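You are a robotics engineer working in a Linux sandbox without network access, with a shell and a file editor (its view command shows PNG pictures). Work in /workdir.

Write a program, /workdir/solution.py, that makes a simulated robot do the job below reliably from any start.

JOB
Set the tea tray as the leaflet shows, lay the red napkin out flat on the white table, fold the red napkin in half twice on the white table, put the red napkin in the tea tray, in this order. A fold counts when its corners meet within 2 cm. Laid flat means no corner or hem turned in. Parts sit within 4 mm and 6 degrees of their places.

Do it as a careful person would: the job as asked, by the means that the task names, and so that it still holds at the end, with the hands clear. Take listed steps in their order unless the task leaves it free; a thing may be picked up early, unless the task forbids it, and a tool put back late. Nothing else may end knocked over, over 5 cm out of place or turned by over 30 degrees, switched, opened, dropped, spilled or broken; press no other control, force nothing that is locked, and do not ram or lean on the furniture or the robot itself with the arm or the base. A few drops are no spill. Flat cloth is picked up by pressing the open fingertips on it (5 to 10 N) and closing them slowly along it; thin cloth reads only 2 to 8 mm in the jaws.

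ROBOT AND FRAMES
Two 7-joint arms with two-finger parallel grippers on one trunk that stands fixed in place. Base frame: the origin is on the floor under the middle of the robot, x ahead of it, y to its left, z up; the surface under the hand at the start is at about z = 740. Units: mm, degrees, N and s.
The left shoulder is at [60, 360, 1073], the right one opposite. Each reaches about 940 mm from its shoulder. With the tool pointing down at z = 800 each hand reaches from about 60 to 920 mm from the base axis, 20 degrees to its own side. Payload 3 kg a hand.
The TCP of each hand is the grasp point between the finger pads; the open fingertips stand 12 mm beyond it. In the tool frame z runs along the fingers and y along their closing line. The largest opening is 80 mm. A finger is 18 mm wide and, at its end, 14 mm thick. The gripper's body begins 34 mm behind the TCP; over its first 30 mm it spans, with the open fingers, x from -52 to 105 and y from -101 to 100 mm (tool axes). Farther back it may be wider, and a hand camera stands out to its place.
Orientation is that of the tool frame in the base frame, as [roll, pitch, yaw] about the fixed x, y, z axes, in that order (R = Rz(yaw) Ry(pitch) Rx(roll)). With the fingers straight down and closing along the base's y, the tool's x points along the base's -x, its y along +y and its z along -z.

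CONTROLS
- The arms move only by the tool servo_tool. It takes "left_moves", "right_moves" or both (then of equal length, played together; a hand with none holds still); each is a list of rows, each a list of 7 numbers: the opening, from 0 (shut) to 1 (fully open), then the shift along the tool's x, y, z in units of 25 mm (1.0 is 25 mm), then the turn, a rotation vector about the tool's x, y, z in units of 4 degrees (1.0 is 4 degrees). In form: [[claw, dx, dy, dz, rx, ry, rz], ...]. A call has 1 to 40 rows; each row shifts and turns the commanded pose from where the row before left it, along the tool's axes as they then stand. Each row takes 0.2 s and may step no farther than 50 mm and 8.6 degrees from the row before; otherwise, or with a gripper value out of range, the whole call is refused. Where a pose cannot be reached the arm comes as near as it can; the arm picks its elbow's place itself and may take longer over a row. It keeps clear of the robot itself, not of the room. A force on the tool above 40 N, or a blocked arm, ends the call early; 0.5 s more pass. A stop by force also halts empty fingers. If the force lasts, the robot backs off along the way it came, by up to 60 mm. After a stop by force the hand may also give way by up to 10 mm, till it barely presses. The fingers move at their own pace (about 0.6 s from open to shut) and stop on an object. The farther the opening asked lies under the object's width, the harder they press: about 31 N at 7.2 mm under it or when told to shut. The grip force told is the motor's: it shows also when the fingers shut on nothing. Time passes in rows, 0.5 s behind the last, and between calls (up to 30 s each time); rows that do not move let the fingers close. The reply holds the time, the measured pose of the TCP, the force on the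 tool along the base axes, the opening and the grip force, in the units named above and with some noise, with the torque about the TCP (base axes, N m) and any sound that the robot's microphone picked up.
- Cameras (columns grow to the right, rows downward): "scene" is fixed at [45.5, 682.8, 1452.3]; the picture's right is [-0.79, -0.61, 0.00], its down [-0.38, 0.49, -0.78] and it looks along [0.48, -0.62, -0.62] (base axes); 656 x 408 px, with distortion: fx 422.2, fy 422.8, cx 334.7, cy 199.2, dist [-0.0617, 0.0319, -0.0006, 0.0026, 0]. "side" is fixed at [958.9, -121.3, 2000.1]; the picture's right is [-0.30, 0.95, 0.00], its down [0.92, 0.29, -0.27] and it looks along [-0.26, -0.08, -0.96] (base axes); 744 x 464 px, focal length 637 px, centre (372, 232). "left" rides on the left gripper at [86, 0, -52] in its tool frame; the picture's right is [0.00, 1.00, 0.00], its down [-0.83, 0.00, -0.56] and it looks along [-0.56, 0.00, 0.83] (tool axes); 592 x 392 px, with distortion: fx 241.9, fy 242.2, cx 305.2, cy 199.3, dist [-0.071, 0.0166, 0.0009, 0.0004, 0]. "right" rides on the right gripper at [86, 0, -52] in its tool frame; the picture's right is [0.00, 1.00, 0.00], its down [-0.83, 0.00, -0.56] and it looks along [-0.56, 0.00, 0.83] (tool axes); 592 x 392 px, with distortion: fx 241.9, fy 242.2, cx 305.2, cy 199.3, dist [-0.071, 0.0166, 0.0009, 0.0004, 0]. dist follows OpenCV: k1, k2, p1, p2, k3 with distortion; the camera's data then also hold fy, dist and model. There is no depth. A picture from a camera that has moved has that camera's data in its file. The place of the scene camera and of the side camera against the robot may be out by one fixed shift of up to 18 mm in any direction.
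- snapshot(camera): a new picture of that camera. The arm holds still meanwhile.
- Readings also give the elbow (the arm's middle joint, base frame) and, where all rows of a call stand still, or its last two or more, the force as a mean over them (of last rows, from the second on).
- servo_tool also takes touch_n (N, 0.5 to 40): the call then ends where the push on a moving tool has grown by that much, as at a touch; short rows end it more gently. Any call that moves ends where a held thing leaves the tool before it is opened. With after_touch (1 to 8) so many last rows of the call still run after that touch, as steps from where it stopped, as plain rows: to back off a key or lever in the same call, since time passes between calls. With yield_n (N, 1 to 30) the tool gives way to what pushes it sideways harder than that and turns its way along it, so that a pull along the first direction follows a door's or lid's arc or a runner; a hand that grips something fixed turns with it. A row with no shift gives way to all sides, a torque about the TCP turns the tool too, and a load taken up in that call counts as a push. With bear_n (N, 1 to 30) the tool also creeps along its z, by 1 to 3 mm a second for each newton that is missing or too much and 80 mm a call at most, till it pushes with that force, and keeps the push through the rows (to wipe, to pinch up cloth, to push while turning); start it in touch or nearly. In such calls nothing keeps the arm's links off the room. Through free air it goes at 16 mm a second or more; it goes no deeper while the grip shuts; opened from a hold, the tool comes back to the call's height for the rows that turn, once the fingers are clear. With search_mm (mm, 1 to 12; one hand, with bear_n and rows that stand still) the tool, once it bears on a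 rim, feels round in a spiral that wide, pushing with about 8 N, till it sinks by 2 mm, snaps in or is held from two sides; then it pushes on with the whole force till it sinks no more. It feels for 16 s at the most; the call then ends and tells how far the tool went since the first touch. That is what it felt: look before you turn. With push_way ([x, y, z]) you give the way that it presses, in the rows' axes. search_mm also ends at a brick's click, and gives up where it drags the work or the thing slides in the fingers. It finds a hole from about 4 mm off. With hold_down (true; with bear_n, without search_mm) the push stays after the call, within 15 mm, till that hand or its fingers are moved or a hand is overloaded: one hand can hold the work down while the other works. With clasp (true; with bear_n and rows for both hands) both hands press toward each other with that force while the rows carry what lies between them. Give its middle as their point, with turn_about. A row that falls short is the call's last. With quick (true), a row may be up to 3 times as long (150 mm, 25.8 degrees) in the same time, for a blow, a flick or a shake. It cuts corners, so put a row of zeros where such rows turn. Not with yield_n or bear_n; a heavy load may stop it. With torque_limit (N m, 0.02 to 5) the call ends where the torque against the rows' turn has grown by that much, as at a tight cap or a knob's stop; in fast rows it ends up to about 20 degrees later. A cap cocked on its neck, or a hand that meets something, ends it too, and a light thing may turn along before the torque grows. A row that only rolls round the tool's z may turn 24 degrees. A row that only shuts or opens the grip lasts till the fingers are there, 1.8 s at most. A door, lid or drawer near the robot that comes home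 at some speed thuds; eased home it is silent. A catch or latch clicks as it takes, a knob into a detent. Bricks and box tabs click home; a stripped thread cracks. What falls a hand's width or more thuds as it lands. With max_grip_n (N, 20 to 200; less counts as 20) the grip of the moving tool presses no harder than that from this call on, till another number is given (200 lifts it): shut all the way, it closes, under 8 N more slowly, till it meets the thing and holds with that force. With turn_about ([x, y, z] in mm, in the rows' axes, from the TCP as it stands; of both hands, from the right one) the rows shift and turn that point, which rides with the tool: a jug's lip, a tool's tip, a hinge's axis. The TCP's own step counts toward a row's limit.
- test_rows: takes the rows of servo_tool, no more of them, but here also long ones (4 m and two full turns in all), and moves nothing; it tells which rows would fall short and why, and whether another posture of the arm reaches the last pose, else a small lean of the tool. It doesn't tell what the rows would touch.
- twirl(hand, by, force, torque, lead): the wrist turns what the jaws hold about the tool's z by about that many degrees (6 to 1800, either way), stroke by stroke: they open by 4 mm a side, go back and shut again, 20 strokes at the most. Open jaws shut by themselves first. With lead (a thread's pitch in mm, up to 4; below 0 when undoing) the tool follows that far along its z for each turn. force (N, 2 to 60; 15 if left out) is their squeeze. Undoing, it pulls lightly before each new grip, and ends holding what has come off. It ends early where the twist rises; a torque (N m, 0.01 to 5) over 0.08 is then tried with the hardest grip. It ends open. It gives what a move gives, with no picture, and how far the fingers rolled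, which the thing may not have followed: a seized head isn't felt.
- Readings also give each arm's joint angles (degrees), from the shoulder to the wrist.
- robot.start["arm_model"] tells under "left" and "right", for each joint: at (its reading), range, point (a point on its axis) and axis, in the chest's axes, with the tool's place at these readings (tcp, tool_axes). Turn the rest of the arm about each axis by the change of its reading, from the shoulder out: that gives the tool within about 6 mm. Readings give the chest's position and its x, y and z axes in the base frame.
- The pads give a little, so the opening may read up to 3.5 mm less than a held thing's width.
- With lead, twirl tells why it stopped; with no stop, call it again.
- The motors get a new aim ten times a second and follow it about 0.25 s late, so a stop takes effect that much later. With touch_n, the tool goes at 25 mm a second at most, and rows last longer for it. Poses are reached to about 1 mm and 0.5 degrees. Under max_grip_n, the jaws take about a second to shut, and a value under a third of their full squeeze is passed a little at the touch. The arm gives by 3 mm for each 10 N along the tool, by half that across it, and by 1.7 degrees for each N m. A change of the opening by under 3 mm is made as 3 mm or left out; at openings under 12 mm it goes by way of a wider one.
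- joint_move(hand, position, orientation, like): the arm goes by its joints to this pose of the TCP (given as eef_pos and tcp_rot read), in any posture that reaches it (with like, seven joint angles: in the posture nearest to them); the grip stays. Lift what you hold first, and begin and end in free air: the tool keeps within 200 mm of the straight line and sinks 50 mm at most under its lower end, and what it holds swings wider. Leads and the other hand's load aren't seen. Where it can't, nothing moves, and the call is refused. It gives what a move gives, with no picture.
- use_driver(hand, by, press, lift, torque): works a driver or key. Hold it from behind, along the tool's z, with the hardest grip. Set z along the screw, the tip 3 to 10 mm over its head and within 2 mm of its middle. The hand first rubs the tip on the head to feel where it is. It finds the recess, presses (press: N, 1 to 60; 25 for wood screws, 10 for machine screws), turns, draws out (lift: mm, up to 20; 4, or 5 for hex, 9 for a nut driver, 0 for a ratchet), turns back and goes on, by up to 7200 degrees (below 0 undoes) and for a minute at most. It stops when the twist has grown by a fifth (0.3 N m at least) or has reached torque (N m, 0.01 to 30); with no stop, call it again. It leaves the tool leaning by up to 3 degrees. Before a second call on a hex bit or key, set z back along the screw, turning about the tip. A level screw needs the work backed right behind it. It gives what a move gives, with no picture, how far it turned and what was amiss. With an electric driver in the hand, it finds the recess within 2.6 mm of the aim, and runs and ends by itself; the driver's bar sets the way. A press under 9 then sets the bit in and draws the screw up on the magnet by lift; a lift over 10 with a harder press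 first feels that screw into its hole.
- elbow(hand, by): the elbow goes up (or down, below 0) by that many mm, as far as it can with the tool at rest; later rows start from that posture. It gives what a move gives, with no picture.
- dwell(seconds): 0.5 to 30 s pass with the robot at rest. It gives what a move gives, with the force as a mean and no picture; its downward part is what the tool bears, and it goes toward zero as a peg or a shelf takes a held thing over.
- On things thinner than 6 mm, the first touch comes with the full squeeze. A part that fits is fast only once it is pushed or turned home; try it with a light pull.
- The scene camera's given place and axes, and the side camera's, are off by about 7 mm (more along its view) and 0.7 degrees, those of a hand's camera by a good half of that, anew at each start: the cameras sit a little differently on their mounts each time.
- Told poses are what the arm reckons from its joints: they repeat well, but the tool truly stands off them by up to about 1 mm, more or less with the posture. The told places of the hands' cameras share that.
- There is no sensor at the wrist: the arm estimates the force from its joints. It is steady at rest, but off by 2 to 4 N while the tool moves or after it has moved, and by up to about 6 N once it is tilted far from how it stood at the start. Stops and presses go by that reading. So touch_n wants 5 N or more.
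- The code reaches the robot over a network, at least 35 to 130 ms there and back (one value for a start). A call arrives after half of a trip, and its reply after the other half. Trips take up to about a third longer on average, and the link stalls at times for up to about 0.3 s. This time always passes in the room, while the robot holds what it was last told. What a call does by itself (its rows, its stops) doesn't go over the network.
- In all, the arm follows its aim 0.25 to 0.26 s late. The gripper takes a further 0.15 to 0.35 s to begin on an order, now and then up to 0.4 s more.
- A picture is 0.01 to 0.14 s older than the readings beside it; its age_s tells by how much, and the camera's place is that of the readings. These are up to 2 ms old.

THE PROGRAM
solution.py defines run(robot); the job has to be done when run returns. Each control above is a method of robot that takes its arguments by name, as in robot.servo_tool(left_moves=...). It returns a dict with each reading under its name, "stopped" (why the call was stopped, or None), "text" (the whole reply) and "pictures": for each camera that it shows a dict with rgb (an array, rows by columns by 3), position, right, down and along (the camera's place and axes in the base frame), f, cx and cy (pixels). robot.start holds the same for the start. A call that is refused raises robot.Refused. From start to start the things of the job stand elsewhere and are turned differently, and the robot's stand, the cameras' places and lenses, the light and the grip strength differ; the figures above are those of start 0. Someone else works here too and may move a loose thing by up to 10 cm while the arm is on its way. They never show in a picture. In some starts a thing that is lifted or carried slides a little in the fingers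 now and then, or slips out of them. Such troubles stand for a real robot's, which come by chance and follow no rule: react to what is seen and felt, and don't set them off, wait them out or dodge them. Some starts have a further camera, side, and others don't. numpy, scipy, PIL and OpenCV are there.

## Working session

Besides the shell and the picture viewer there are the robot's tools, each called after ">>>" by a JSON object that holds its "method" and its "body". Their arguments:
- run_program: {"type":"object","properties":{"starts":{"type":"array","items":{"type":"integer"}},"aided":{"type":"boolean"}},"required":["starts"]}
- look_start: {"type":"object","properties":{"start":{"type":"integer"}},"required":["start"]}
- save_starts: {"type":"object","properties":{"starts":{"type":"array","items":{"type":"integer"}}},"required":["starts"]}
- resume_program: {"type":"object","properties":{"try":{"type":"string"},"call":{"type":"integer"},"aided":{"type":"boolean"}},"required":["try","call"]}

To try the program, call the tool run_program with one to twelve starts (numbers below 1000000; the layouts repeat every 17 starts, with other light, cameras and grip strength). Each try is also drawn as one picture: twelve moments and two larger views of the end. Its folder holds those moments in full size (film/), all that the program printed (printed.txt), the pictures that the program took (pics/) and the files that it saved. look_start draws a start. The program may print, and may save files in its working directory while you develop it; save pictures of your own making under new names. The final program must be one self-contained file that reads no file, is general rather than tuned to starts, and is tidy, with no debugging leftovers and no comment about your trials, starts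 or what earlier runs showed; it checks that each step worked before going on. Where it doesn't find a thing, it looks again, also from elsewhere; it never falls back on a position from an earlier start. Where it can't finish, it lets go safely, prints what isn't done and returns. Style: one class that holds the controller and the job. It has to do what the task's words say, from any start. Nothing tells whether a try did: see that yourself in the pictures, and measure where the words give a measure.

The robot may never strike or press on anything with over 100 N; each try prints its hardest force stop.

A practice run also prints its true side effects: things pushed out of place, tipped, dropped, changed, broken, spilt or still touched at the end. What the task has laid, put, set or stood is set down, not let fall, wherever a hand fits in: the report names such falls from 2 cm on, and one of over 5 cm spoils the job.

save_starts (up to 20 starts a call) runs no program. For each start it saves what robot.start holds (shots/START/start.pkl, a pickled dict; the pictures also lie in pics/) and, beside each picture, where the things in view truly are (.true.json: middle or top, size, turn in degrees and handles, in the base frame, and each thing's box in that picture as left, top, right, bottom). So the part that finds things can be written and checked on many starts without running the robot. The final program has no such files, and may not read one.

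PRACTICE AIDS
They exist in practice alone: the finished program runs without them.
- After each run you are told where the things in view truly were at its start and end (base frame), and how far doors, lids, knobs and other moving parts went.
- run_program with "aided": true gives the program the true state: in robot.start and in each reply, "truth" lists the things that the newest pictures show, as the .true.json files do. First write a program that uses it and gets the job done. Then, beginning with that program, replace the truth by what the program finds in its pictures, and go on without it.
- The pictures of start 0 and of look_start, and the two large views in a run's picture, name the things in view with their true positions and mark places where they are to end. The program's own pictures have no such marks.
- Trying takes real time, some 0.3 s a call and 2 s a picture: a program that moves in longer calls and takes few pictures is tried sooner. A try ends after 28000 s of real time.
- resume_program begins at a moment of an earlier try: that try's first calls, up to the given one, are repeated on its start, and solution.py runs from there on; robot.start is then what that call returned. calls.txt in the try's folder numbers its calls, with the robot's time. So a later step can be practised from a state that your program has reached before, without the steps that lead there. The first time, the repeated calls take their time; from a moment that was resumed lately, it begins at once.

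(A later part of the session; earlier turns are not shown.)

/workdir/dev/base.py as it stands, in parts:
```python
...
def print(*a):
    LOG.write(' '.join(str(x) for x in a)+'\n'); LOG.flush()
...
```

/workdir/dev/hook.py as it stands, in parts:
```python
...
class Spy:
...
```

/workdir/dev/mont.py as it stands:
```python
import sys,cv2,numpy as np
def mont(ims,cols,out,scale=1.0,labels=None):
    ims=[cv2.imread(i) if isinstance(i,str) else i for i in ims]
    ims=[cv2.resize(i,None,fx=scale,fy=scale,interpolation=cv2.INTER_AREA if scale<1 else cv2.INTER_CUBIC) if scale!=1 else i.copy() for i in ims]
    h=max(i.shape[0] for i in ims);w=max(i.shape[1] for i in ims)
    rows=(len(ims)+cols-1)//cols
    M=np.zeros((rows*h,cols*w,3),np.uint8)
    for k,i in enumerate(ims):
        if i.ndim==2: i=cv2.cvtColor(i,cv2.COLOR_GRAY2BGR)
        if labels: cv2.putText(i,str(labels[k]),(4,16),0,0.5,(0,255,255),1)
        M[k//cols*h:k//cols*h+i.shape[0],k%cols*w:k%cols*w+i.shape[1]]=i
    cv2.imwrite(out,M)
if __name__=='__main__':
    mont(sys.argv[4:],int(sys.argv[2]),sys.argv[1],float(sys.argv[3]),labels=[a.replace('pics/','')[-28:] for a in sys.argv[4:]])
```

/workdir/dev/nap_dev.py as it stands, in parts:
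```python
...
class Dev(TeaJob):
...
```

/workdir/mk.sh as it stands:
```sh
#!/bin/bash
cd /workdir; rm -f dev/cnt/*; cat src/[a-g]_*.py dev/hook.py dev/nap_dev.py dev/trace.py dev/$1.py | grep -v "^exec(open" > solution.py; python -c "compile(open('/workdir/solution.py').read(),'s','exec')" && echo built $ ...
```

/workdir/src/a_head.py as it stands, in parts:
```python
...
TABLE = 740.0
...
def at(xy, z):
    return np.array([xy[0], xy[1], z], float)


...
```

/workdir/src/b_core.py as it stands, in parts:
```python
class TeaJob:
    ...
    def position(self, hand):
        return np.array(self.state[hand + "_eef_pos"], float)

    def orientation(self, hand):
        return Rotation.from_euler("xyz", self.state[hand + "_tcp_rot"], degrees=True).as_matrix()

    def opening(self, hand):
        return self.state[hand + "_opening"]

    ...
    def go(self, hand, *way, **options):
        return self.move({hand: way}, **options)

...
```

>>> {"method": "run_program", "body": {"starts": [400,401,402,403,404,405,406,407,412,413,414,415]}}

```text
start 400: the program ran to its end; ended at 486 s after 236 calls; force stops 0; side effects: none; picture: runs/107_start400/film.png
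truly, at the start (base frame, mm): tea glass middle [511.0, -114.0, 784.0], turned -93.0 degrees; tea infuser middle [504.0, -401.0, 776.0], turned 177.0 degrees; sugar pot middle [654.0, -578.0, 768.0], turned -51.0 degrees; sugar pot lid middle [539.0, -194.0, 756.0], turned 80.0 degrees; milk jug middle [540.0, -300.0, 774.0], turned 167.0 degrees; red napkin middle [666.0, 147.0, 744.0], its own corners [[705.0, 116.0, 741.0], [780.0, 321.0, 741.0], [633.0, 116.0, 741.0], [545.0, -21.0, 741.0]], 70% lying open; white table top [775.0, -217.0, 740.0], turned 90.0 degrees; tea tray top [725.0, -262.0, 747.0], turned -90.0 degrees; tea tray middle [725.0, -310.0, 750.0], turned -90.0 degrees
truly, at the end (base frame, mm): tea glass middle [812.0, -439.0, 791.0], turned -93.0 degrees; tea infuser middle [813.0, -439.0, 811.0], turned -178.0 degrees; sugar pot middle [724.0, -439.0, 775.0], turned -51.0 degrees; sugar pot lid middle [724.0, -439.0, 811.0], turned 141.0 degrees; milk jug middle [638.0, -439.0, 781.0], turned 167.0 degrees; red napkin middle [714.0, -241.0, 750.0], its own corners [[637.0, -161.0, 749.0], [641.0, -164.0, 750.0], [638.0, -177.0, 755.0], [644.0, -166.0, 748.0]], 26% lying open; white table top [775.0, -217.0, 740.0], turned 90.0 degrees; tea tray top [725.0, -262.0, 747.0], turned -90.0 degrees; pizza box right back ear middle [531.0, 690.0, 741.0], turned to 0.0 degrees (shut 90.0, open 0.0); pizza box right lid wing middle [541.0, 559.0, 741.0], turned to 0.0 degrees (shut 90.0, open 0.0); pizza box right side middle [531.0, 822.0, 741.0], turned to 0.0 degrees (shut 90.0, open 0.0); pizza box back wall middle [658.0, 689.0, 741.0], turned to -0.0 degrees (shut 90.0, open 0.0); pizza box lid middle [658.0, 562.0, 741.0], turned to 0.0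 degrees (shut 90.0, open 0.0)
truly, parts that move: pizza box right back ear turns from 90 (shut) to 0 (open) degrees: 0 at the start, 0 to 0 on the way, 0 at the end; pizza box right lid wing turns from 90 (shut) to 0 (open) degrees: 0 at the start, 0 to 0 on the way, 0 at the end; pizza box right side turns from 90 (shut) to 0 (open) degrees: 0 at the start, 0 to 0 on the way, 0 at the end; pizza box back wall turns from 90 (shut) to 0 (open) degrees: -0 at the start, -0 to -0 on the way, -0 at the end; pizza box lid turns from 90 (shut) to 0 (open) degrees: 0 at the start, 0 to 0 on the way, 0 at the end; pizza box lid flap turns from 90 (shut) to 0 (open) degrees: 0 at the start, 0 to 0 on the way, 0 at the end; pizza box left lid wing turns from 90 (shut) to 0 (open) degrees: 0 at the start, 0 to 0 on the way, 0 at the end
The tray is set, and the napkin lies folded in it.

start 401: the program ran to its end; ended at 513 s after 244 calls; force stops 0; side effects: none; picture: runs/107_start401/film.png
truly, at the start (base frame, mm): tea glass middle [419.0, 82.0, 784.0], turned -104.0 degrees; tea infuser middle [539.0, -453.0, 776.0], turned 56.0 degrees; sugar pot middle [481.0, -341.0, 768.0], turned 2.0 degrees; sugar pot lid middle [477.0, -37.0, 756.0], turned 53.0 degrees; milk jug middle [488.0, -256.0, 774.0], turned -174.0 degrees; red napkin middle [611.0, 226.0, 744.0], its own corners [[643.0, 189.0, 741.0], [757.0, 375.0, 741.0], [572.0, 202.0, 741.0], [460.0, 85.0, 741.0]], 72% lying open; white table top [725.0, -117.0, 740.0], turned 90.0 degrees; tea tray top [675.0, -162.0, 747.0], turned -90.0 degrees; tea tray middle [675.0, -210.0, 750.0], turned -90.0 degrees
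truly, at the end (base frame, mm): tea glass middle [762.0, -339.0, 791.0], turned -104.0 degrees; tea infuser middle [762.0, -338.0, 811.0], turned 57.0 degrees; sugar pot middle [675.0, -338.0, 775.0], turned -43.0 degrees; sugar pot lid middle [675.0, -338.0, 811.0], turned 54.0 degrees; milk jug middle [588.0, -339.0, 781.0], turned -174.0 degrees; red napkin middle [661.0, -146.0, 750.0], its own corners [[591.0, -62.0, 748.0], [593.0, -62.0, 749.0], [593.0, -73.0, 752.0], [598.0, -70.0, 748.0]], 26% lying open; white table top [725.0, -117.0, 740.0], turned 90.0 degrees; tea tray top [675.0, -162.0, 747.0], turned -90.0 degrees; pizza box right lid wing middle [490.0, 659.0, 741.0], turned to 0.0 degrees (shut 90.0, open 0.0); pizza box lid middle [608.0, 663.0, 741.0], turned to 0.0 degrees (shut 90.0, open 0.0); pizza box lid flap middle [608.0, 540.0, 741.0], turned to 0.0 degrees (shut 90.0, open 0.0)
truly, parts that move: pizza box right lid wing turns from 90 (shut) to 0 (open) degrees: 0 at the start, 0 to 0 on the way, 0 at the end; pizza box lid turns from 90 (shut) to 0 (open) degrees: 0 at the start, 0 to 0 on the way, 0 at the end; pizza box lid flap turns from 90 (shut) to 0 (open) degrees: 0 at the start, 0 to 0 on the way, 0 at the end; pizza box back wall turns from 90 (shut) to 0 (open) degrees: -0 at the start, -0 to -0 on the way, -0 at the end; pizza box left lid wing turns from 90 (shut) to 0 (open) degrees: 0 at the start, 0 to 0 on the way, 0 at the end
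The tray is set, and the napkin lies folded in it.

start 402: the program ran to its end; ended at 500 s after 244 calls; force stops 0; side effects: none; picture: runs/107_start402/film.png
truly, at the start (base frame, mm): tea glass middle [480.0, 72.0, 784.0], turned 149.0 degrees; tea infuser middle [481.0, -365.0, 776.0], turned 76.0 degrees; sugar pot middle [462.0, -239.0, 768.0], turned 86.0 degrees; sugar pot lid middle [483.0, -22.0, 756.0], turned 60.0 degrees; milk jug middle [468.0, -133.0, 774.0], turned -178.0 degrees; red napkin middle [623.0, 288.0, 744.0], its own corners [[662.0, 258.0, 741.0], [736.0, 464.0, 741.0], [589.0, 257.0, 741.0], [503.0, 120.0, 741.0]], 71% lying open; white table top [725.0, -67.0, 740.0], turned 90.0 degrees; tea tray top [675.0, -112.0, 747.0], turned -90.0 degrees; tea tray middle [675.0, -160.0, 750.0], turned -90.0 degrees
truly, at the end (base frame, mm): tea glass middle [761.0, -291.0, 791.0], turned 150.0 degrees; tea infuser middle [761.0, -291.0, 811.0], turned 77.0 degrees; sugar pot middle [674.0, -289.0, 775.0], turned 56.0 degrees; sugar pot lid middle [674.0, -289.0, 811.0], turned 120.0 degrees; milk jug middle [589.0, -289.0, 781.0], turned -178.0 degrees; red napkin middle [659.0, -90.0, 750.0], its own corners [[578.0, -23.0, 749.0], [583.0, -15.0, 749.0], [587.0, -22.0, 756.0], [583.0, -26.0, 748.0]], 27% lying open; white table top [725.0, -67.0, 740.0], turned 90.0 degrees; tea tray top [675.0, -112.0, 747.0], turned -90.0 degrees; pizza box right lid wing middle [491.0, 709.0, 741.0], turned to 0.0 degrees (shut 90.0, open 0.0); pizza box lid flap middle [608.0, 590.0, 741.0], turned to 0.0 degrees (shut 90.0, open 0.0); pizza box lid middle [608.0, 712.0, 741.0], turned to 0.0 degrees (shut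 90.0, open 0.0)
truly, parts that move: pizza box right lid wing turns from 90 (shut) to 0 (open) degrees: 0 at the start, 0 to 0 on the way, 0 at the end; pizza box lid flap turns from 90 (shut) to 0 (open) degrees: 0 at the start, 0 to 0 on the way, 0 at the end; pizza box lid turns from 90 (shut) to 0 (open) degrees: 0 at the start, 0 to 0 on the way, 0 at the end; pizza box back wall turns from 90 (shut) to 0 (open) degrees: -0 at the start, -0 to -0 on the way, -0 at the end; pizza box left lid wing turns from 90 (shut) to 0 (open) degrees: 0 at the start, 0 to 0 on the way, 0 at the end
The tray is set, and the napkin lies folded in it.

start 403: the program ran to its end; ended at 493 s after 243 calls; force stops 0; side effects: none; picture: runs/107_start403/film.png
truly, at the start (base frame, mm): tea glass middle [501.0, -24.0, 784.0], turned 87.0 degrees; tea infuser middle [470.0, -502.0, 776.0], turned -30.0 degrees; sugar pot middle [420.0, -335.0, 768.0], turned 45.0 degrees; sugar pot lid middle [414.0, -101.0, 756.0], turned 109.0 degrees; milk jug middle [423.0, -228.0, 774.0], turned 96.0 degrees; red napkin middle [651.0, 157.0, 744.0], its own corners [[678.0, 115.0, 741.0], [816.0, 285.0, 741.0], [609.0, 139.0, 741.0], [481.0, 39.0, 741.0]], 70% lying open; white table top [675.0, -167.0, 740.0], turned 90.0 degrees; tea tray top [625.0, -212.0, 747.0], turned -90.0 degrees; tea tray middle [625.0, -260.0, 750.0], turned -90.0 degrees
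truly, at the end (base frame, mm): tea glass middle [711.0, -390.0, 791.0], turned 87.0 degrees; tea infuser middle [712.0, -389.0, 811.0], turned -30.0 degrees; sugar pot middle [625.0, -389.0, 775.0], turned 14.0 degrees; sugar pot lid middle [624.0, -390.0, 811.0], turned 155.0 degrees; milk jug middle [539.0, -389.0, 781.0], turned 96.0 degrees; red napkin middle [606.0, -197.0, 750.0], its own corners [[544.0, -106.0, 748.0], [544.0, -108.0, 749.0], [546.0, -118.0, 754.0], [549.0, -120.0, 747.0]], 27% lying open; white table top [675.0, -167.0, 740.0], turned 90.0 degrees; tea tray top [625.0, -212.0, 747.0], turned -90.0 degrees; pizza box right lid wing middle [440.0, 609.0, 741.0], turned to 0.0 degrees (shut 90.0, open 0.0); pizza box lid middle [558.0, 613.0, 741.0], turned to 0.0 degrees (shut 90.0, open 0.0); pizza box back wall middle [558.0, 740.0, 741.0], turned to -0.0 degrees (shut 90.0, open 0.0); pizza box lid flap middle [558.0, 490.0, 741.0], turned to 0.0 degrees (shut 90.0, open 0.0); pizza box left lid wing middle [675.0, 609.0, 741.0], turned to 0.0 degrees (shut 90.0, open 0.0); tea tray middle [625.0, -260.0, 750.0], turned -90.0 degrees; pizza box left back ear middle [685.0, 740.0, 741.0], turned to 0.0 degrees (shut 90.0, open 0.0)
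truly, parts that move: pizza box right lid wing turns from 90 (shut) to 0 (open) degrees: 0 at the start, 0 to 0 on the way, 0 at the end; pizza box lid turns from 90 (shut) to 0 (open) degrees: 0 at the start, 0 to 0 on the way, 0 at the end; pizza box lid flap turns from 90 (shut) to 0 (open) degrees: 0 at the start, 0 to 0 on the way, 0 at the end; pizza box left lid wing turns from 90 (shut) to 0 (open) degrees: 0 at the start, 0 to 0 on the way, 0 at the end; pizza box back wall turns from 90 (shut) to 0 (open) degrees: -0 at the start, -0 to -0 on the way, -0 at the end; pizza box left back ear turns from 90 (shut) to 0 (open) degrees: 0 at the start, 0 to 0 on the way, 0 at the end
The tray is set, and the napkin lies folded in it.

start 404: the program ran to its end; ended at 490 s after 236 calls; force stops 0; side effects: none; picture: runs/107_start404/film.png
truly, at the start (base frame, mm): tea glass middle [483.0, 23.0, 784.0], turned 166.0 degrees; tea infuser middle [520.0, -437.0, 776.0], turned -164.0 degrees; sugar pot middle [536.0, -322.0, 768.0], turned 90.0 degrees; sugar pot lid middle [519.0, -148.0, 756.0], turned 93.0 degrees; milk jug middle [498.0, -230.0, 774.0], turned 91.0 degrees; red napkin middle [716.0, 169.0, 744.0], its own corners [[741.0, 126.0, 741.0], [888.0, 288.0, 741.0], [674.0, 153.0, 741.0], [541.0, 59.0, 741.0]], 71% lying open; white table top [775.0, -167.0, 740.0], turned 90.0 degrees; tea tray top [725.0, -212.0, 747.0], turned -90.0 degrees; tea tray middle [725.0, -260.0, 750.0], turned -90.0 degrees
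truly, at the end (base frame, mm): tea glass middle [811.0, -389.0, 791.0], turned 167.0 degrees; tea infuser middle [811.0, -388.0, 811.0], turned -164.0 degrees; sugar pot middle [724.0, -388.0, 775.0], turned 30.0 degrees; sugar pot lid middle [725.0, -388.0, 811.0], turned -164.0 degrees; milk jug middle [640.0, -389.0, 781.0], turned 91.0 degrees; red napkin middle [710.0, -192.0, 750.0], its own corners [[632.0, -118.0, 749.0], [640.0, -115.0, 749.0], [640.0, -123.0, 754.0], [637.0, -123.0, 748.0]], 27% lying open; white table top [775.0, -167.0, 740.0], turned 90.0 degrees; tea tray top [725.0, -212.0, 747.0], turned -90.0 degrees; pizza box right lid wing middle [540.0, 609.0, 741.0], turned to 0.0 degrees (shut 90.0, open 0.0); pizza box lid middle [658.0, 613.0, 741.0], turned to 0.0 degrees (shut 90.0, open 0.0); pizza box lid flap middle [658.0, 490.0, 741.0], turned to 0.0 degrees (shut 90.0, open 0.0)
truly, parts that move: pizza box right lid wing turns from 90 (shut) to 0 (open) degrees: 0 at the start, 0 to 0 on the way, 0 at the end; pizza box lid turns from 90 (shut) to 0 (open) degrees: 0 at the start, 0 to 0 on the way, 0 at the end; pizza box lid flap turns from 90 (shut) to 0 (open) degrees: 0 at the start, 0 to 0 on the way, 0 at the end; pizza box back wall turns from 90 (shut) to 0 (open) degrees: -0 at the start, -0 to -0 on the way, -0 at the end; pizza box left lid wing turns from 90 (shut) to 0 (open) degrees: 0 at the start, 0 to 0 on the way, 0 at the end
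The tray is set, and the napkin lies folded in it.

start 405: the program ran to its end; ended at 499 s after 246 calls; force stops 0; side effects: none; picture: runs/107_start405/film.png
truly, at the start (base frame, mm): tea glass middle [481.0, 67.0, 784.0], turned -71.0 degrees; tea infuser middle [461.0, -375.0, 776.0], turned 50.0 degrees; sugar pot middle [489.0, -244.0, 768.0], turned -4.0 degrees; sugar pot lid middle [465.0, -39.0, 756.0], turned 179.0 degrees; milk jug middle [492.0, -153.0, 774.0], turned -2.0 degrees; red napkin middle [674.0, 262.0, 744.0], its own corners [[701.0, 220.0, 741.0], [841.0, 389.0, 741.0], [633.0, 244.0, 741.0], [504.0, 146.0, 741.0]], 70% lying open; white table top [725.0, -67.0, 740.0], turned 90.0 degrees; tea tray top [675.0, -112.0, 747.0], turned -90.0 degrees; tea tray middle [675.0, -160.0, 750.0], turned -90.0 degrees; leaflet middle [935.0, -184.0, 873.0], turned -92.0 degrees
truly, at the end (base frame, mm): tea glass middle [762.0, -289.0, 791.0], turned -71.0 degrees; tea infuser middle [762.0, -290.0, 811.0], turned 50.0 degrees; sugar pot middle [674.0, -289.0, 775.0], turned -49.0 degrees; sugar pot lid middle [674.0, -288.0, 811.0], turned -135.0 degrees; milk jug middle [589.0, -290.0, 781.0], turned -1.0 degrees; red napkin middle [659.0, -93.0, 750.0], its own corners [[589.0, -12.0, 748.0], [589.0, -12.0, 750.0], [589.0, -19.0, 751.0], [595.0, -19.0, 748.0]], 26% lying open; white table top [725.0, -67.0, 740.0], turned 90.0 degrees; tea tray top [675.0, -112.0, 747.0], turned -90.0 degrees; pizza box right lid wing middle [490.0, 709.0, 741.0], turned to 0.0 degrees (shut 90.0, open 0.0); pizza box lid flap middle [608.0, 590.0, 741.0], turned to 0.0 degrees (shut 90.0, open 0.0); pizza box lid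 middle [608.0, 713.0, 741.0], turned to 0.0 degrees (shut 90.0, open 0.0)
truly, parts that move: pizza box right lid wing turns from 90 (shut) to 0 (open) degrees: 0 at the start, 0 to 0 on the way, 0 at the end; pizza box lid flap turns from 90 (shut) to 0 (open) degrees: 0 at the start, 0 to 0 on the way, 0 at the end; pizza box lid turns from 90 (shut) to 0 (open) degrees: 0 at the start, 0 to 0 on the way, 0 at the end; pizza box right back ear turns from 90 (shut) to 0 (open) degrees: 0 at the start, 0 to 0 on the way, 0 at the end; pizza box left lid wing turns from 90 (shut) to 0 (open) degrees: 0 at the start, 0 to 0 on the way, 0 at the end; pizza box back wall turns from 90 (shut) to 0 (open) degrees: -0 at the start, -0 to -0 on the way, -0 at the end
The tray is set, and the napkin lies folded in it.

start 406: the program ran to its end; ended at 507 s after 245 calls; force stops 0; side effects: none; picture: runs/107_start406/film.png
truly, at the start (base frame, mm): tea glass middle [387.0, 93.0, 784.0], turned 110.0 degrees; tea infuser middle [482.0, -530.0, 776.0], turned -104.0 degrees; sugar pot middle [420.0, -278.0, 768.0], turned 53.0 degrees; sugar pot lid middle [415.0, -66.0, 756.0], turned 69.0 degrees; milk jug middle [424.0, -181.0, 774.0], turned 98.0 degrees; red napkin middle [605.0, 247.0, 744.0], its own corners [[632.0, 204.0, 741.0], [772.0, 373.0, 741.0], [563.0, 229.0, 741.0], [435.0, 131.0, 741.0]], 71% lying open; white table top [675.0, -117.0, 740.0], turned 90.0 degrees; tea tray top [625.0, -162.0, 747.0], turned -90.0 degrees; tea tray middle [625.0, -210.0, 750.0], turned -90.0 degrees
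truly, at the end (base frame, mm): tea glass middle [711.0, -339.0, 791.0], turned 110.0 degrees; tea infuser middle [710.0, -340.0, 811.0], turned -103.0 degrees; sugar pot middle [625.0, -340.0, 775.0], turned 8.0 degrees; sugar pot lid middle [624.0, -339.0, 811.0], turned 75.0 degrees; milk jug middle [538.0, -339.0, 781.0], turned 98.0 degrees; red napkin middle [609.0, -148.0, 750.0], its own corners [[540.0, -63.0, 748.0], [542.0, -65.0, 749.0], [542.0, -73.0, 751.0], [545.0, -70.0, 748.0]], 26% lying open; white table top [675.0, -117.0, 740.0], turned 90.0 degrees; tea tray top [625.0, -162.0, 747.0], turned -90.0 degrees; pizza box right lid wing middle [440.0, 659.0, 741.0], turned to 0.0 degrees (shut 90.0, open 0.0); pizza box lid middle [558.0, 663.0, 741.0], turned to 0.0 degrees (shut 90.0, open 0.0); pizza box lid flap middle [558.0, 540.0, 741.0], turned to 0.0 degrees (shut 90.0, open 0.0); pizza box back wall middle [558.0, 790.0, 741.0], turned to -0.0 degrees (shut 90.0, open 0.0); pizza box left lid wing middle [675.0, 659.0, 741.0], turned to 0.0 degrees (shut 90.0, open 0.0)
truly, parts that move: pizza box right lid wing turns from 90 (shut) to 0 (open) degrees: 0 at the start, 0 to 0 on the way, 0 at the end; pizza box lid turns from 90 (shut) to 0 (open) degrees: 0 at the start, 0 to 0 on the way, 0 at the end; pizza box lid flap turns from 90 (shut) to 0 (open) degrees: 0 at the start, 0 to 0 on the way, 0 at the end; pizza box back wall turns from 90 (shut) to 0 (open) degrees: -0 at the start, -0 to -0 on the way, -0 at the end; pizza box left lid wing turns from 90 (shut) to 0 (open) degrees: 0 at the start, 0 to 0 on the way, 0 at the end; pizza box right back ear turns from 90 (shut) to 0 (open) degrees: 0 at the start, 0 to 0 on the way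, 0 at the end; pizza box right side turns from 90 (shut) to 0 (open) degrees: 0 at the start, 0 to 0 on the way, 0 at the end; pizza box left back ear turns from 90 (shut) to 0 (open) degrees: 0 at the start, 0 to 0 on the way, 0 at the end
The tray is set, and the napkin lies folded in it.

start 407: the program ran to its end; ended at 500 s after 240 calls; force stops 0; side effects: none; picture: runs/107_start407/film.png
truly, at the start (base frame, mm): tea glass middle [406.0, 2.0, 784.0], turned 94.0 degrees; tea infuser middle [416.0, -468.0, 776.0], turned -29.0 degrees; sugar pot middle [425.0, -294.0, 768.0], turned 115.0 degrees; sugar pot lid middle [407.0, -94.0, 756.0], turned 47.0 degrees; milk jug middle [382.0, -188.0, 774.0], turned -86.0 degrees; red napkin middle [613.0, 210.0, 744.0], its own corners [[648.0, 173.0, 741.0], [750.0, 368.0, 741.0], [577.0, 184.0, 741.0], [471.0, 61.0, 741.0]], 71% lying open; white table top [675.0, -117.0, 740.0], turned 90.0 degrees; tea tray top [625.0, -162.0, 747.0], turned -90.0 degrees; tea tray middle [625.0, -210.0, 750.0], turned -90.0 degrees; leaflet middle [879.0, -206.0, 873.0], turned -92.0 degrees
truly, at the end (base frame, mm): tea glass middle [712.0, -338.0, 791.0], turned 94.0 degrees; tea infuser middle [712.0, -339.0, 811.0], turned -29.0 degrees; sugar pot middle [626.0, -340.0, 775.0], turned 55.0 degrees; sugar pot lid middle [626.0, -341.0, 811.0], turned 137.0 degrees; milk jug middle [539.0, -339.0, 781.0], turned -86.0 degrees; red napkin middle [613.0, -140.0, 750.0], its own corners [[537.0, -66.0, 749.0], [538.0, -66.0, 750.0], [542.0, -71.0, 753.0], [539.0, -71.0, 748.0]], 26% lying open; white table top [675.0, -117.0, 740.0], turned 90.0 degrees; tea tray top [625.0, -162.0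, 747.0], turned -90.0 degrees; pizza box right lid wing middle [440.0, 659.0, 741.0], turned to 0.0 degrees (shut 90.0, open 0.0); pizza box lid middle [558.0, 663.0, 741.0], turned to 0.0 degrees (shut 90.0, open 0.0); pizza box lid flap middle [558.0, 540.0, 741.0], turned to 0.0 degrees (shut 90.0, open 0.0); pizza box back wall middle [558.0, 790.0, 741.0], turned to -0.0 degrees (shut 90.0, open 0.0); pizza box left lid wing middle [675.0, 659.0, 741.0], turned to 0.0 degrees (shut 90.0, open 0.0)
truly, parts that move: pizza box lid turns from 90 (shut) to 0 (open) degrees: 0 at the start, 0 to 0 on the way, 0 at the end; pizza box lid flap turns from 90 (shut) to 0 (open) degrees: 0 at the start, 0 to 0 on the way, 0 at the end; pizza box left lid wing turns from 90 (shut) to 0 (open) degrees: 0 at the start, 0 to 0 on the way, 0 at the end; pizza box right lid wing turns from 90 (shut) to 0 (open) degrees: 0 at the start, 0 to 0 on the way, 0 at the end; pizza box right back ear turns from 90 (shut) to 0 (open) degrees: 0 at the start, 0 to 0 on the way, 0 at the end; pizza box back wall turns from 90 (shut) to 0 (open) degrees: -0 at the start, -0 to -0 on the way, -0 at the end; pizza box right side turns from 90 (shut) to 0 (open) degrees: 0 at the start, 0 to 0 on the way, 0 at the end; pizza box left back ear turns from 90 (shut) to 0 (open) degrees: 0 at the start, 0 to 0 on the way, 0 at the end
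The tray is set, and the napkin lies folded in it.

start 412: the program ran to its end; ended at 524 s after 250 calls; force stops 0; side effects: none; picture: runs/107_start412/film.png
truly, at the start (base frame, mm): tea glass middle [372.0, -89.0, 784.0], turned 69.0 degrees; tea infuser middle [379.0, -534.0, 776.0], turned -179.0 degrees; sugar pot middle [490.0, -608.0, 768.0], turned -135.0 degrees; sugar pot lid middle [388.0, -200.0, 756.0], turned 163.0 degrees; milk jug middle [329.0, -315.0, 774.0], turned 27.0 degrees; red napkin middle [588.0, 85.0, 744.0], its own corners [[623.0, 48.0, 741.0], [724.0, 243.0, 741.0], [551.0, 58.0, 741.0], [447.0, -65.0, 741.0]], 70% lying open; white table top [625.0, -217.0, 740.0], turned 90.0 degrees; tea tray top [575.0, -262.0, 747.0], turned -90.0 degrees; tea tray middle [575.0, -310.0, 750.0], turned -90.0 degrees; leaflet middle [846.0, -321.0, 873.0], turned -89.0 degrees
truly, at the end (base frame, mm): tea glass middle [663.0, -440.0, 791.0], turned 70.0 degrees; tea infuser middle [664.0, -441.0, 811.0], turned -180.0 degrees; sugar pot middle [576.0, -439.0, 775.0], turned -135.0 degrees; sugar pot lid middle [575.0, -439.0, 811.0], turned -122.0 degrees; milk jug middle [489.0, -440.0, 781.0], turned 27.0 degrees; red napkin middle [557.0, -245.0, 750.0], its own corners [[492.0, -162.0, 749.0], [490.0, -161.0, 750.0], [493.0, -170.0, 753.0], [496.0, -169.0, 748.0]], 26% lying open; white table top [625.0, -217.0, 740.0], turned 90.0 degrees; tea tray top [575.0, -262.0, 747.0], turned -90.0 degrees; pizza box right lid wing middle [390.0, 559.0, 741.0], turned to 0.0 degrees (shut 90.0, open 0.0); pizza box back wall middle [508.0, 690.0, 741.0], turned to -0.0 degrees (shut 90.0, open 0.0);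 pizza box lid middle [508.0, 563.0, 741.0], turned to 0.0 degrees (shut 90.0, open 0.0); pizza box middle [508.0, 822.0, 741.0], turned -180.0 degrees; tea tray middle [575.0, -310.0, 750.0], turned -90.0 degrees; pizza box lid flap middle [508.0, 440.0, 741.0], turned to 0.0 degrees (shut 90.0, open 0.0); pizza box left back ear middle [635.0, 690.0, 741.0], turned to 0.0 degrees (shut 90.0, open 0.0); pizza box left lid wing middle [625.0, 559.0, 741.0], turned to 0.0 degrees (shut 90.0, open 0.0)
truly, parts that move: pizza box back wall turns from 90 (shut) to 0 (open) degrees: -0 at the start, -0 to -0 on the way, -0 at the end; pizza box lid turns from 90 (shut) to 0 (open) degrees: 0 at the start, 0 to 0 on the way, 0 at the end; pizza box left back ear turns from 90 (shut) to 0 (open) degrees: 0 at the start, 0 to 0 on the way, 0 at the end; pizza box left lid wing turns from 90 (shut) to 0 (open) degrees: 0 at the start, 0 to 0 on the way, 0 at the end; pizza box left side turns from 90 (shut) to 0 (open) degrees: 0 at the start, 0 to 0 on the way, 0 at the end; pizza box lid flap turns from 90 (shut) to 0 (open) degrees: 0 at the start, 0 to 0 on the way, 0 at the end; pizza box right lid wing turns from 90 (shut) to 0 (open) degrees: 0 at the start, 0 to 0 on the way, 0 at the end
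The tray is set, and the napkin lies folded in it.

start 413: the program ran to its end; ended at 100 s after 57 calls; force stops 0; side effects: none; picture: runs/107_start413/film.png
truly, at the start (base frame, mm): tea glass middle [466.0, -47.0, 784.0], turned -137.0 degrees; tea infuser middle [492.0, -501.0, 776.0], turned -153.0 degrees; sugar pot middle [471.0, -364.0, 768.0], turned -169.0 degrees; sugar pot lid middle [452.0, -154.0, 756.0], turned -41.0 degrees; milk jug middle [461.0, -252.0, 774.0], turned 153.0 degrees; red napkin middle [624.0, 192.0, 744.0], its own corners [[663.0, 162.0, 741.0], [733.0, 370.0, 741.0], [591.0, 160.0, 741.0], [507.0, 21.0, 741.0]], 71% lying open; white table top [725.0, -167.0, 740.0], turned 90.0 degrees; tea tray top [675.0, -212.0, 747.0], turned -90.0 degrees; tea tray middle [675.0, -260.0, 750.0], turned -90.0 degrees
truly, at the end (base frame, mm): tea glass middle [761.0, -389.0, 791.0], turned -136.0 degrees; tea infuser middle [529.0, -541.0, 765.0], turned 176.0 degrees; sugar pot middle [471.0, -364.0, 768.0], turned -169.0 degrees; sugar pot lid middle [452.0, -154.0, 756.0], turned -41.0 degrees; milk jug middle [461.0, -252.0, 774.0], turned 153.0 degrees; red napkin middle [624.0, 192.0, 744.0], its own corners [[663.0, 162.0, 741.0], [733.0, 370.0, 741.0], [591.0, 160.0, 741.0], [507.0, 21.0, 741.0]], 71% lying open; white table top [725.0, -167.0, 740.0], turned 90.0 degrees; tea tray top [675.0, -212.0, 747.0], turned -90.0 degrees; pizza box right lid wing middle [490.0, 609.0, 741.0], turned to 0.0 degrees (shut 90.0, open 0.0); pizza box lid middle [608.0, 613.0, 741.0], turned to 0.0 degrees (shut 90.0, open 0.0); pizza box back wall middle [608.0, 740.0, 741.0], turned to -0.0 degrees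 (shut 90.0, open 0.0); pizza box lid flap middle [608.0, 490.0, 741.0], turned to 0.0 degrees (shut 90.0, open 0.0)
truly, parts that move: pizza box right lid wing turns from 90 (shut) to 0 (open) degrees: 0 at the start, 0 to 0 on the way, 0 at the end; pizza box lid turns from 90 (shut) to 0 (open) degrees: 0 at the start, 0 to 0 on the way, 0 at the end; pizza box back wall turns from 90 (shut) to 0 (open) degrees: -0 at the start, -0 to -0 on the way, -0 at the end; pizza box lid flap turns from 90 (shut) to 0 (open) degrees: 0 at the start, 0 to 0 on the way, 0 at the end
Not done: set the tea tray, lay the napkin flat, fold it once, fold it again, put it in the tray, check the tea set; the tea infuser cannot be found standing.

start 414: the program ran to its end; ended at 509 s after 241 calls; force stops 0; side effects: none; picture: runs/107_start414/film.png
truly, at the start (base frame, mm): tea glass middle [416.0, 10.0, 784.0], turned 124.0 degrees; tea infuser middle [437.0, -465.0, 776.0], turned 53.0 degrees; sugar pot middle [417.0, -356.0, 768.0], turned 29.0 degrees; sugar pot lid middle [424.0, -104.0, 756.0], turned 105.0 degrees; milk jug middle [437.0, -193.0, 774.0], turned 101.0 degrees; red napkin middle [546.0, 214.0, 744.0], its own corners [[584.0, 180.0, 741.0], [671.0, 381.0, 741.0], [512.0, 185.0, 741.0], [416.0, 53.0, 741.0]], 70% lying open; white table top [675.0, -117.0, 740.0], turned 90.0 degrees; tea tray top [625.0, -162.0, 747.0], turned -90.0 degrees; tea tray middle [625.0, -210.0, 750.0], turned -90.0 degrees; leaflet middle [891.0, -250.0, 873.0], turned -87.0 degrees
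truly, at the end (base frame, mm): tea glass middle [712.0, -340.0, 791.0], turned 124.0 degrees; tea infuser middle [711.0, -340.0, 811.0], turned 53.0 degrees; sugar pot middle [626.0, -340.0, 775.0], turned 29.0 degrees; sugar pot lid middle [625.0, -339.0, 811.0], turned -180.0 degrees; milk jug middle [539.0, -339.0, 781.0], turned 101.0 degrees; red napkin middle [610.0, -144.0, 750.0], its own corners [[539.0, -64.0, 749.0], [541.0, -63.0, 749.0], [541.0, -70.0, 755.0], [545.0, -71.0, 748.0]], 26% lying open; white table top [675.0, -117.0, 740.0], turned 90.0 degrees; tea tray top [625.0, -162.0, 747.0], turned -90.0 degrees; pizza box right lid wing middle [440.0, 659.0, 741.0], turned to 0.0 degrees (shut 90.0, open 0.0); pizza box lid middle [558.0, 663.0, 741.0], turned to 0.0 degrees (shut 90.0, open 0.0); pizza box lid flap middle [558.0, 540.0, 741.0], turned to 0.0 degrees (shut 90.0, open 0.0); pizza box back wall middle [558.0, 790.0, 741.0], turned to -0.0 degrees (shut 90.0, open 0.0); pizza box left lid wing middle [675.0, 659.0, 741.0], turned to 0.0 degrees (shut 90.0, open 0.0)
truly, parts that move: pizza box lid turns from 90 (shut) to 0 (open) degrees: 0 at the start, 0 to 0 on the way, 0 at the end; pizza box lid flap turns from 90 (shut) to 0 (open) degrees: 0 at the start, 0 to 0 on the way, 0 at the end; pizza box back wall turns from 90 (shut) to 0 (open) degrees: -0 at the start, -0 to -0 on the way, -0 at the end; pizza box left lid wing turns from 90 (shut) to 0 (open) degrees: 0 at the start, 0 to 0 on the way, 0 at the end; pizza box right lid wing turns from 90 (shut) to 0 (open) degrees: 0 at the start, 0 to 0 on the way, 0 at the end
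The tray is set, and the napkin lies folded in it.

start 415: the program ran to its end; ended at 503 s after 249 calls; force stops 0; side effects: none; picture: runs/107_start415/film.png
truly, at the start (base frame, mm): tea glass middle [322.0, 116.0, 784.0], turned -125.0 degrees; tea infuser middle [422.0, -413.0, 776.0], turned 170.0 degrees; sugar pot middle [342.0, -216.0, 768.0], turned 89.0 degrees; sugar pot lid middle [290.0, 19.0, 756.0], turned -133.0 degrees; milk jug middle [325.0, -80.0, 774.0], turned 97.0 degrees; red napkin middle [442.0, 328.0, 744.0], its own corners [[479.0, 292.0, 741.0], [579.0, 487.0, 741.0], [405.0, 302.0, 741.0], [301.0, 179.0, 741.0]], 70% lying open; white table top [575.0, -17.0, 740.0], turned 90.0 degrees; tea tray top [525.0, -62.0, 747.0], turned -90.0 degrees; tea tray middle [525.0, -110.0, 750.0], turned -90.0 degrees; leaflet middle [782.0, -232.0, 873.0], turned -88.0 degrees
truly, at the end (base frame, mm): tea glass middle [611.0, -239.0, 791.0], turned -126.0 degrees; tea infuser middle [611.0, -238.0, 811.0], turned 169.0 degrees; sugar pot middle [524.0, -239.0, 775.0], turned -1.0 degrees; sugar pot lid middle [523.0, -239.0, 811.0], turned -87.0 degrees; milk jug middle [437.0, -239.0, 781.0], turned 102.0 degrees; red napkin middle [515.0, -40.0, 750.0], its own corners [[437.0, 36.0, 749.0], [443.0, 37.0, 750.0], [450.0, 28.0, 754.0], [443.0, 30.0, 748.0]], 26% lying open; white table top [575.0, -17.0, 740.0], turned 90.0 degrees; tea tray top [525.0, -62.0, 747.0], turned -90.0 degrees; pizza box lid flap middle [458.0, 640.0, 741.0], turned to 0.0 degrees (shut 90.0, open 0.0); pizza box right lid wing middle [340.0, 759.0, 741.0], turned to 0.0 degrees (shut 90.0, open 0.0); pizza box lid middle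 [458.0, 763.0, 741.0], turned to 0.0 degrees (shut 90.0, open 0.0); pizza box left lid wing middle [575.0, 759.0, 741.0], turned to 0.0 degrees (shut 90.0, open 0.0); pizza box back wall middle [458.0, 890.0, 741.0], turned to -0.0 degrees (shut 90.0, open 0.0); pizza box left back ear middle [585.0, 890.0, 741.0], turned to 0.0 degrees (shut 90.0, open 0.0)
truly, parts that move: pizza box lid flap turns from 90 (shut) to 0 (open) degrees: 0 at the start, 0 to 0 on the way, 0 at the end; pizza box right lid wing turns from 90 (shut) to 0 (open) degrees: 0 at the start, 0 to 0 on the way, 0 at the end; pizza box lid turns from 90 (shut) to 0 (open) degrees: 0 at the start, 0 to 0 on the way, 0 at the end; pizza box left lid wing turns from 90 (shut) to 0 (open) degrees: 0 at the start, 0 to 0 on the way, 0 at the end; pizza box back wall turns from 90 (shut) to 0 (open) degrees: -0 at the start, -0 to -0 on the way, -0 at the end; pizza box left back ear turns from 90 (shut) to 0 (open) degrees: 0 at the start, 0 to 0 on the way, 0 at the end
The tray is set, and the napkin lies folded in it.
```

```bash
cd /workdir; sed -n 28,42p runs/107_start413/calls.txt | cut -c1-260; ls runs/107_start413 runs/107_start413/pics | head -40; cat dev/pp.py; cat dev/slides.py | head -40
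```

```text
28 51.6 s snapshot
29 54.5 s servo_tool
30 54.6 s snapshot
31 56.9 s servo_tool
32 57.0 s snapshot
33 58.3 s servo_tool
34 60.2 s servo_tool
35 62.3 s servo_tool
36 63.5 s servo_tool
37 64.7 s servo_tool
38 67.3 s servo_tool
39 70.2 s servo_tool
40 72.3 s servo_tool
41 72.4 s snapshot
42 74.9 s servo_tool
runs/107_start413:
calls.txt
film
film.png
pics
printed.txt
solution.py

runs/107_start413/pics:
000_left.json
000_left.png
000_right.json
000_right.png
000_scene.json
000_scene.png
000_side.json
000_side.png
005_right.json
005_right.png
007_right.json
007_right.png
010_right.json
010_right.png
012_right.json
012_right.png
015_right.json
015_right.png
017_right.json
017_right.png
020_right.json
020_right.png
023_right.json
023_right.png
031_right.json
031_right.png
036_right.json
036_right.png
039_right.json
039_right.png
041_right.json
"""pp.py run_start cols scale first:last|i,j [crop]  - pictures of a plain run, by position in the pics folder"""
import sys,glob,cv2,numpy as np
sys.path.insert(0,'/workdir/dev')
from mont import mont
ims=[];lab=[]
for a in sys.argv[1].split(','):
    r,s=a.split('_'); F=sorted(f for f in glob.glob(f'/workdir/runs/{int(r):03d}_*start{s}/pics/*.png') if not f.split('/')[-1].startswith('000'))
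    F.sort(key=lambda f:int(f.split('/')[-1].split('_')[0]))
    for i in [i%len(F) for p in sys.argv[4].split(',') for i in (range(*map(int,p.split(':'))) if ':' in p else [int(p)])]:
        im=cv2.imread(F[i])
        if len(sys.argv)>5: x0,x1,y0,y1=map(int,sys.argv[5].split(',')); im=im[y0:y1,x0:x1].copy()
        ims.append(np.clip(im*(220/np.percentile(im,99)),0,255).astype(np.uint8)); lab.append(f'{s}:{i} '+F[i].split('/')[-1][:-4])
mont(ims,int(sys.argv[2]),'/workdir/v/a.png',float(sys.argv[3]),lab)
from off import *
import re,os
n=0
for d in sorted(glob.glob('/workdir/runs/*_start*')):
    if not os.path.exists(d+'/log.pks') or not os.path.exists(d+'/log.txt'): continue
    t=open(d+'/log.txt').read()
    if 'put_in/' not in t: continue
    r,s=d.split('/')[-1].split('_')[0],d.split('start')[-1]
    L=load(r,s); out=[]
    for i,x in enumerate(L):
        if x[1].startswith('put_in') and x[0]=='right':
            T=tr(x[2]); p=np.array(x[3]['right_eef_pos'])
            c=[(np.linalg.norm(np.array(T[k]['centre'][:2])-p[:2]),k) for k in PARTS if k in T]
            if not c or min(c)[0]>40: continue
            k=min(c)[1]; n+=1
            sl=p[2]-PARTS[k]['grip']-(T[k]['centre'][2]-PARTS[k]['profile'][-1][1]/2)
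            if abs(sl)>2.5 or T[k]['tilt']>3: out.append(f"{k.split()[-1]} {sl:.0f} t{T[k]['tilt']}")
    ev=[re.sub(r'.*\] (\w+/\w+) right n=(\d+) \[\S+ \S+ (\S+)\].*STOP stopped in row (\d+).*',r'\1 row \4/\2 z\3',l.strip()) for l in t.split('\n') if 'left the' in l or 'leaves' in l]
    f=re.findall(r'P CARRY FAILED (.*)',t)
    if out or ev or f: print(r,s,out,ev[:4],f)
print(n)
```

View /workdir/runs/107_start413/film.png

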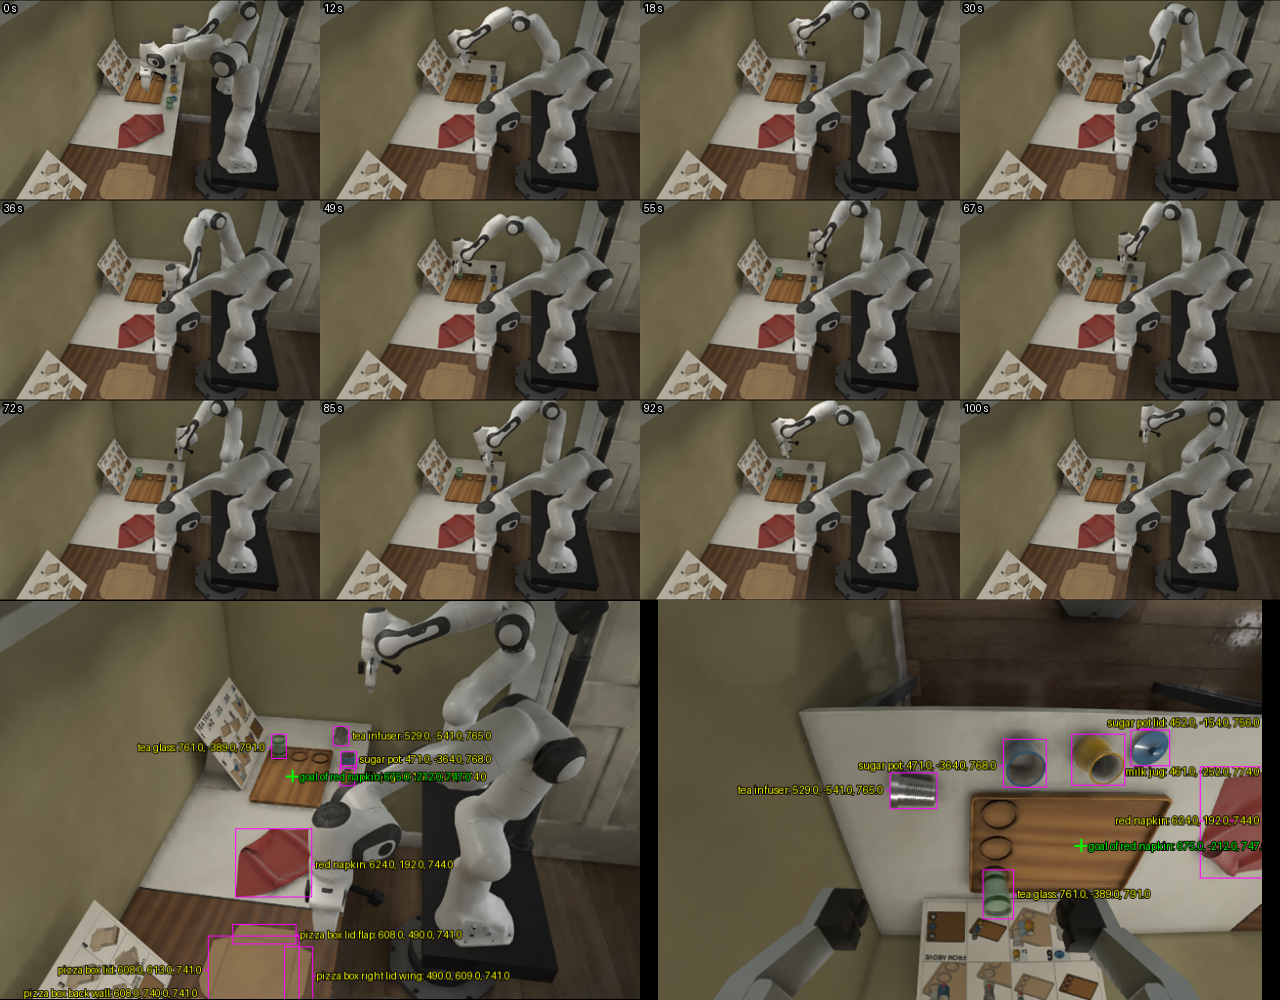

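```bash
cd /workdir; cat dev/hook.py; cat dev/trace.py; sed -n 26,36p runs/077_start208/calls.txt; sed -n 26,36p runs/069_start44/calls.txt;  sed -n 26,38p runs/099_start245/calls.txt; ls runs | grep -E "^0(69|77|99|94)_"
```

```text
import pickle, time
LOG=open('log.txt','w')
def log(*a):
    LOG.write(' '.join(str(np.round(x,1).tolist()) if isinstance(x,(np.ndarray,np.floating)) else str(x) for x in a)+'\n'); LOG.flush()
GLASS={(531,30):0,(505,-33):1,(459,-109):2,(481,-27):3,(372,-89):4,(466,-47):5,(416,10):6,(322,116):7,(434,-35):8,(511,-114):9,(419,82):10,(480,73):11,(501,-24):12,(483,23):13,(481,67):14,(387,93):15,(406,2):16}
class Spy:
    def __init__(s,r): s.r=r; s.start=r.start; s.Refused=r.Refused; s.T={}; s.pics=[]; s.last=r.start; s.note(r.start); s.n=0; s.tag=''
    def note(s,r):
        for x in r.get('truth') or []: s.T[x['name']+('_top' if 'top' in x else '')]=x
    def __getattr__(s,k):
        def call(**kw):
            r=getattr(s.r,k)(**kw); s.n+=1
            import sys; f=sys._getframe(1); chain=[]
            while f and len(chain)<5: chain.append(f.f_code.co_name); f=f.f_back
            chain=[c for c in chain if c not in('move','go','look','fly','run','<module>','_run_code')]
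            if k=='snapshot':
                s.note(r); s.pics.append((kw['camera'],'/'.join(chain)+s.tag,r,{a:b for a,b in s.last.items() if a!='pictures'}))
                with open('log.pks','ab') as o: pickle.dump(s.pics[-1],o)
                log(f'  #{s.n} snap',kw['camera'],len(s.pics)-1,'/'.join(chain))
            elif k=='servo_tool':
                s.last=r
                for h in('left','right'):
                    if h+'_moves' in kw: log(f"  #{s.n} [{r['clock']:.0f}] {'/'.join(chain[:2])} {h} n={len(kw[h+'_moves'])} {r[h+'_eef_pos']} {r[h+'_tcp_rot']} F {r[h+'_contact_force']} open {r[h+'_opening']}",'STOP '+r['stopped'][:110] if r['stopped'] else '')
                ex=[l[:200] for l in r['text'].split('\n') if not l.startswith(('left_','right_','left joints','right joints','clock','chest','head','stop'))]
                if ex: log('     TEXT',ex)
            elif k in('joint_move','elbow'):
                s.last=r; h=kw['hand']; log(f"  #{s.n} [{r['clock']:.0f}] {k} {'/'.join(chain[:2])} {h} {r[h+'_eef_pos']} {r[h+'_tcp_rot']} J {r[h+'_joint angles']}",'STOP '+r['stopped'][:110] if r['stopped'] else '')
            return r
        return call
def traced(s,cam='scene',hand='right'):
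    """log the napkin's corners after every move"""
    base=s.move
    def move(ways,**k):
        r=base(ways,**k); import sys; f=sys._getframe(1)
        while f.f_code.co_name in('go','fly','both'): f=f.f_back
        s.robot.tag=' trace'; s.robot.snapshot(camera=cam); s.robot.tag=''
        C=np.array(s.robot.T['red napkin']['own_corners']); L=(C-s.position(hand))@s.orientation(hand)
        log('X',f.f_code.co_name,'open',s.opening(hand),'rel c1',' '.join('(%d,%d,%d)'%tuple(c) for c in C-C[1]),'max %.0f'%np.linalg.norm(C[:,None]-C,axis=2).max(),'tool',' '.join('(%d,%d,%d)'%(l[0],l[1],12-l[2]) for l in L)); return r
    s.move=move
def truth_state(s):
    s.robot.snapshot(camera='scene'); t=np.array(s.robot.T["white table_top"]["top"][:2])-[50,93]
    s.tray=np.append(t,0.); s.near_edge=t[0]-274; s.left_edge=t[1]+639; s.wall=t[1]-450; s.claw={h:min(1,s.opening(h)/80) for h in HANDS}
26 49.5 s servo_tool
27 52.5 s servo_tool
28 52.5 s snapshot
29 55.5 s servo_tool
30 55.5 s snapshot
31 56.9 s servo_tool
32 58.7 s servo_tool
33 60.9 s servo_tool
34 62.6 s servo_tool
35 65.5 s servo_tool
36 67.0 s servo_tool
26 49.3 s servo_tool
27 52.2 s servo_tool
28 52.3 s snapshot
29 55.1 s servo_tool
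30 55.2 s snapshot
31 56.5 s servo_tool
32 58.5 s servo_tool
33 60.4 s servo_tool
34 61.8 s servo_tool
35 65.0 s servo_tool
36 66.4 s servo_tool
26 49.2 s servo_tool
27 52.2 s servo_tool
28 52.3 s snapshot
29 55.2 s servo_tool
30 55.2 s snapshot
31 56.6 s servo_tool
32 58.6 s servo_tool
33 60.5 s servo_tool
34 61.8 s servo_tool
35 65.2 s servo_tool
36 66.7 s servo_tool
37 66.7 s snapshot
38 69.3 s servo_tool
069_start34
069_start35
069_start36
069_start37
069_start38
069_start39
069_start40
069_start41
069_start42
069_start43
069_start44
069_start45
077_start204
077_start205
077_start206
077_start207
077_start208
077_start209
077_start210
077_start211
077_start212
077_start213
077_start214
077_start215
094_start217
094_start218
094_start219
094_start220
094_start221
094_start222
094_start223
094_start224
094_start225
094_start226
094_start227
094_start228
099_start245
099_start262
099_start279
099_start296
099_start313
099_start330
099_start347
099_start364
```

```bash
cd /workdir; cat > dev/e50.py <<'EOF'
DEPTH=18; GENTLE=False
def run(robot):
    s=Dev(Spy(robot)); name='tea infuser'
    def rel(tag):
        s.robot.snapshot(camera='right'); t=s.robot.T[name]
        print(tag,s.position('right'),s.opening('right'),s.state['right_finger_force'],t['centre'],t['foot_top_z'],t['tilt'],str(s.state['stopped'])[:60])
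    s.claw['right']=min(1,s.opening('right')/80)
    foot=at(s.robot.T[name]['centre'],TABLE); pose=s.orientation('right'); print(s.state['right_tcp_rot'])
    grip=foot+[0,0,72-DEPTH]
    s.go('right',(at(grip,s.position('right')[2]),None,None),(foot+[0,0,92],None,None),rest=0)
    s.go('right',(grip,None,None),step=5,touch_n=8)
    s.go('right',(None,None,0.0),rest=1)
    if GENTLE: s.go('right',(None,None,(s.opening('right')-3.5)/80),rest=2)
    print(s.opening('right'),s.state['right_finger_force'])
    p=s.position('right')
    s.go('right',(p+[0,0,32],None,None),step=12,rest=0); rel('lifted')
    s.go('right',(p+[100,60,32],None,None),step=18); rel('later')
    s.state=s.robot.dwell(seconds=2); rel('end')
EOF
./mk.sh e50
```

```text
built e50
```

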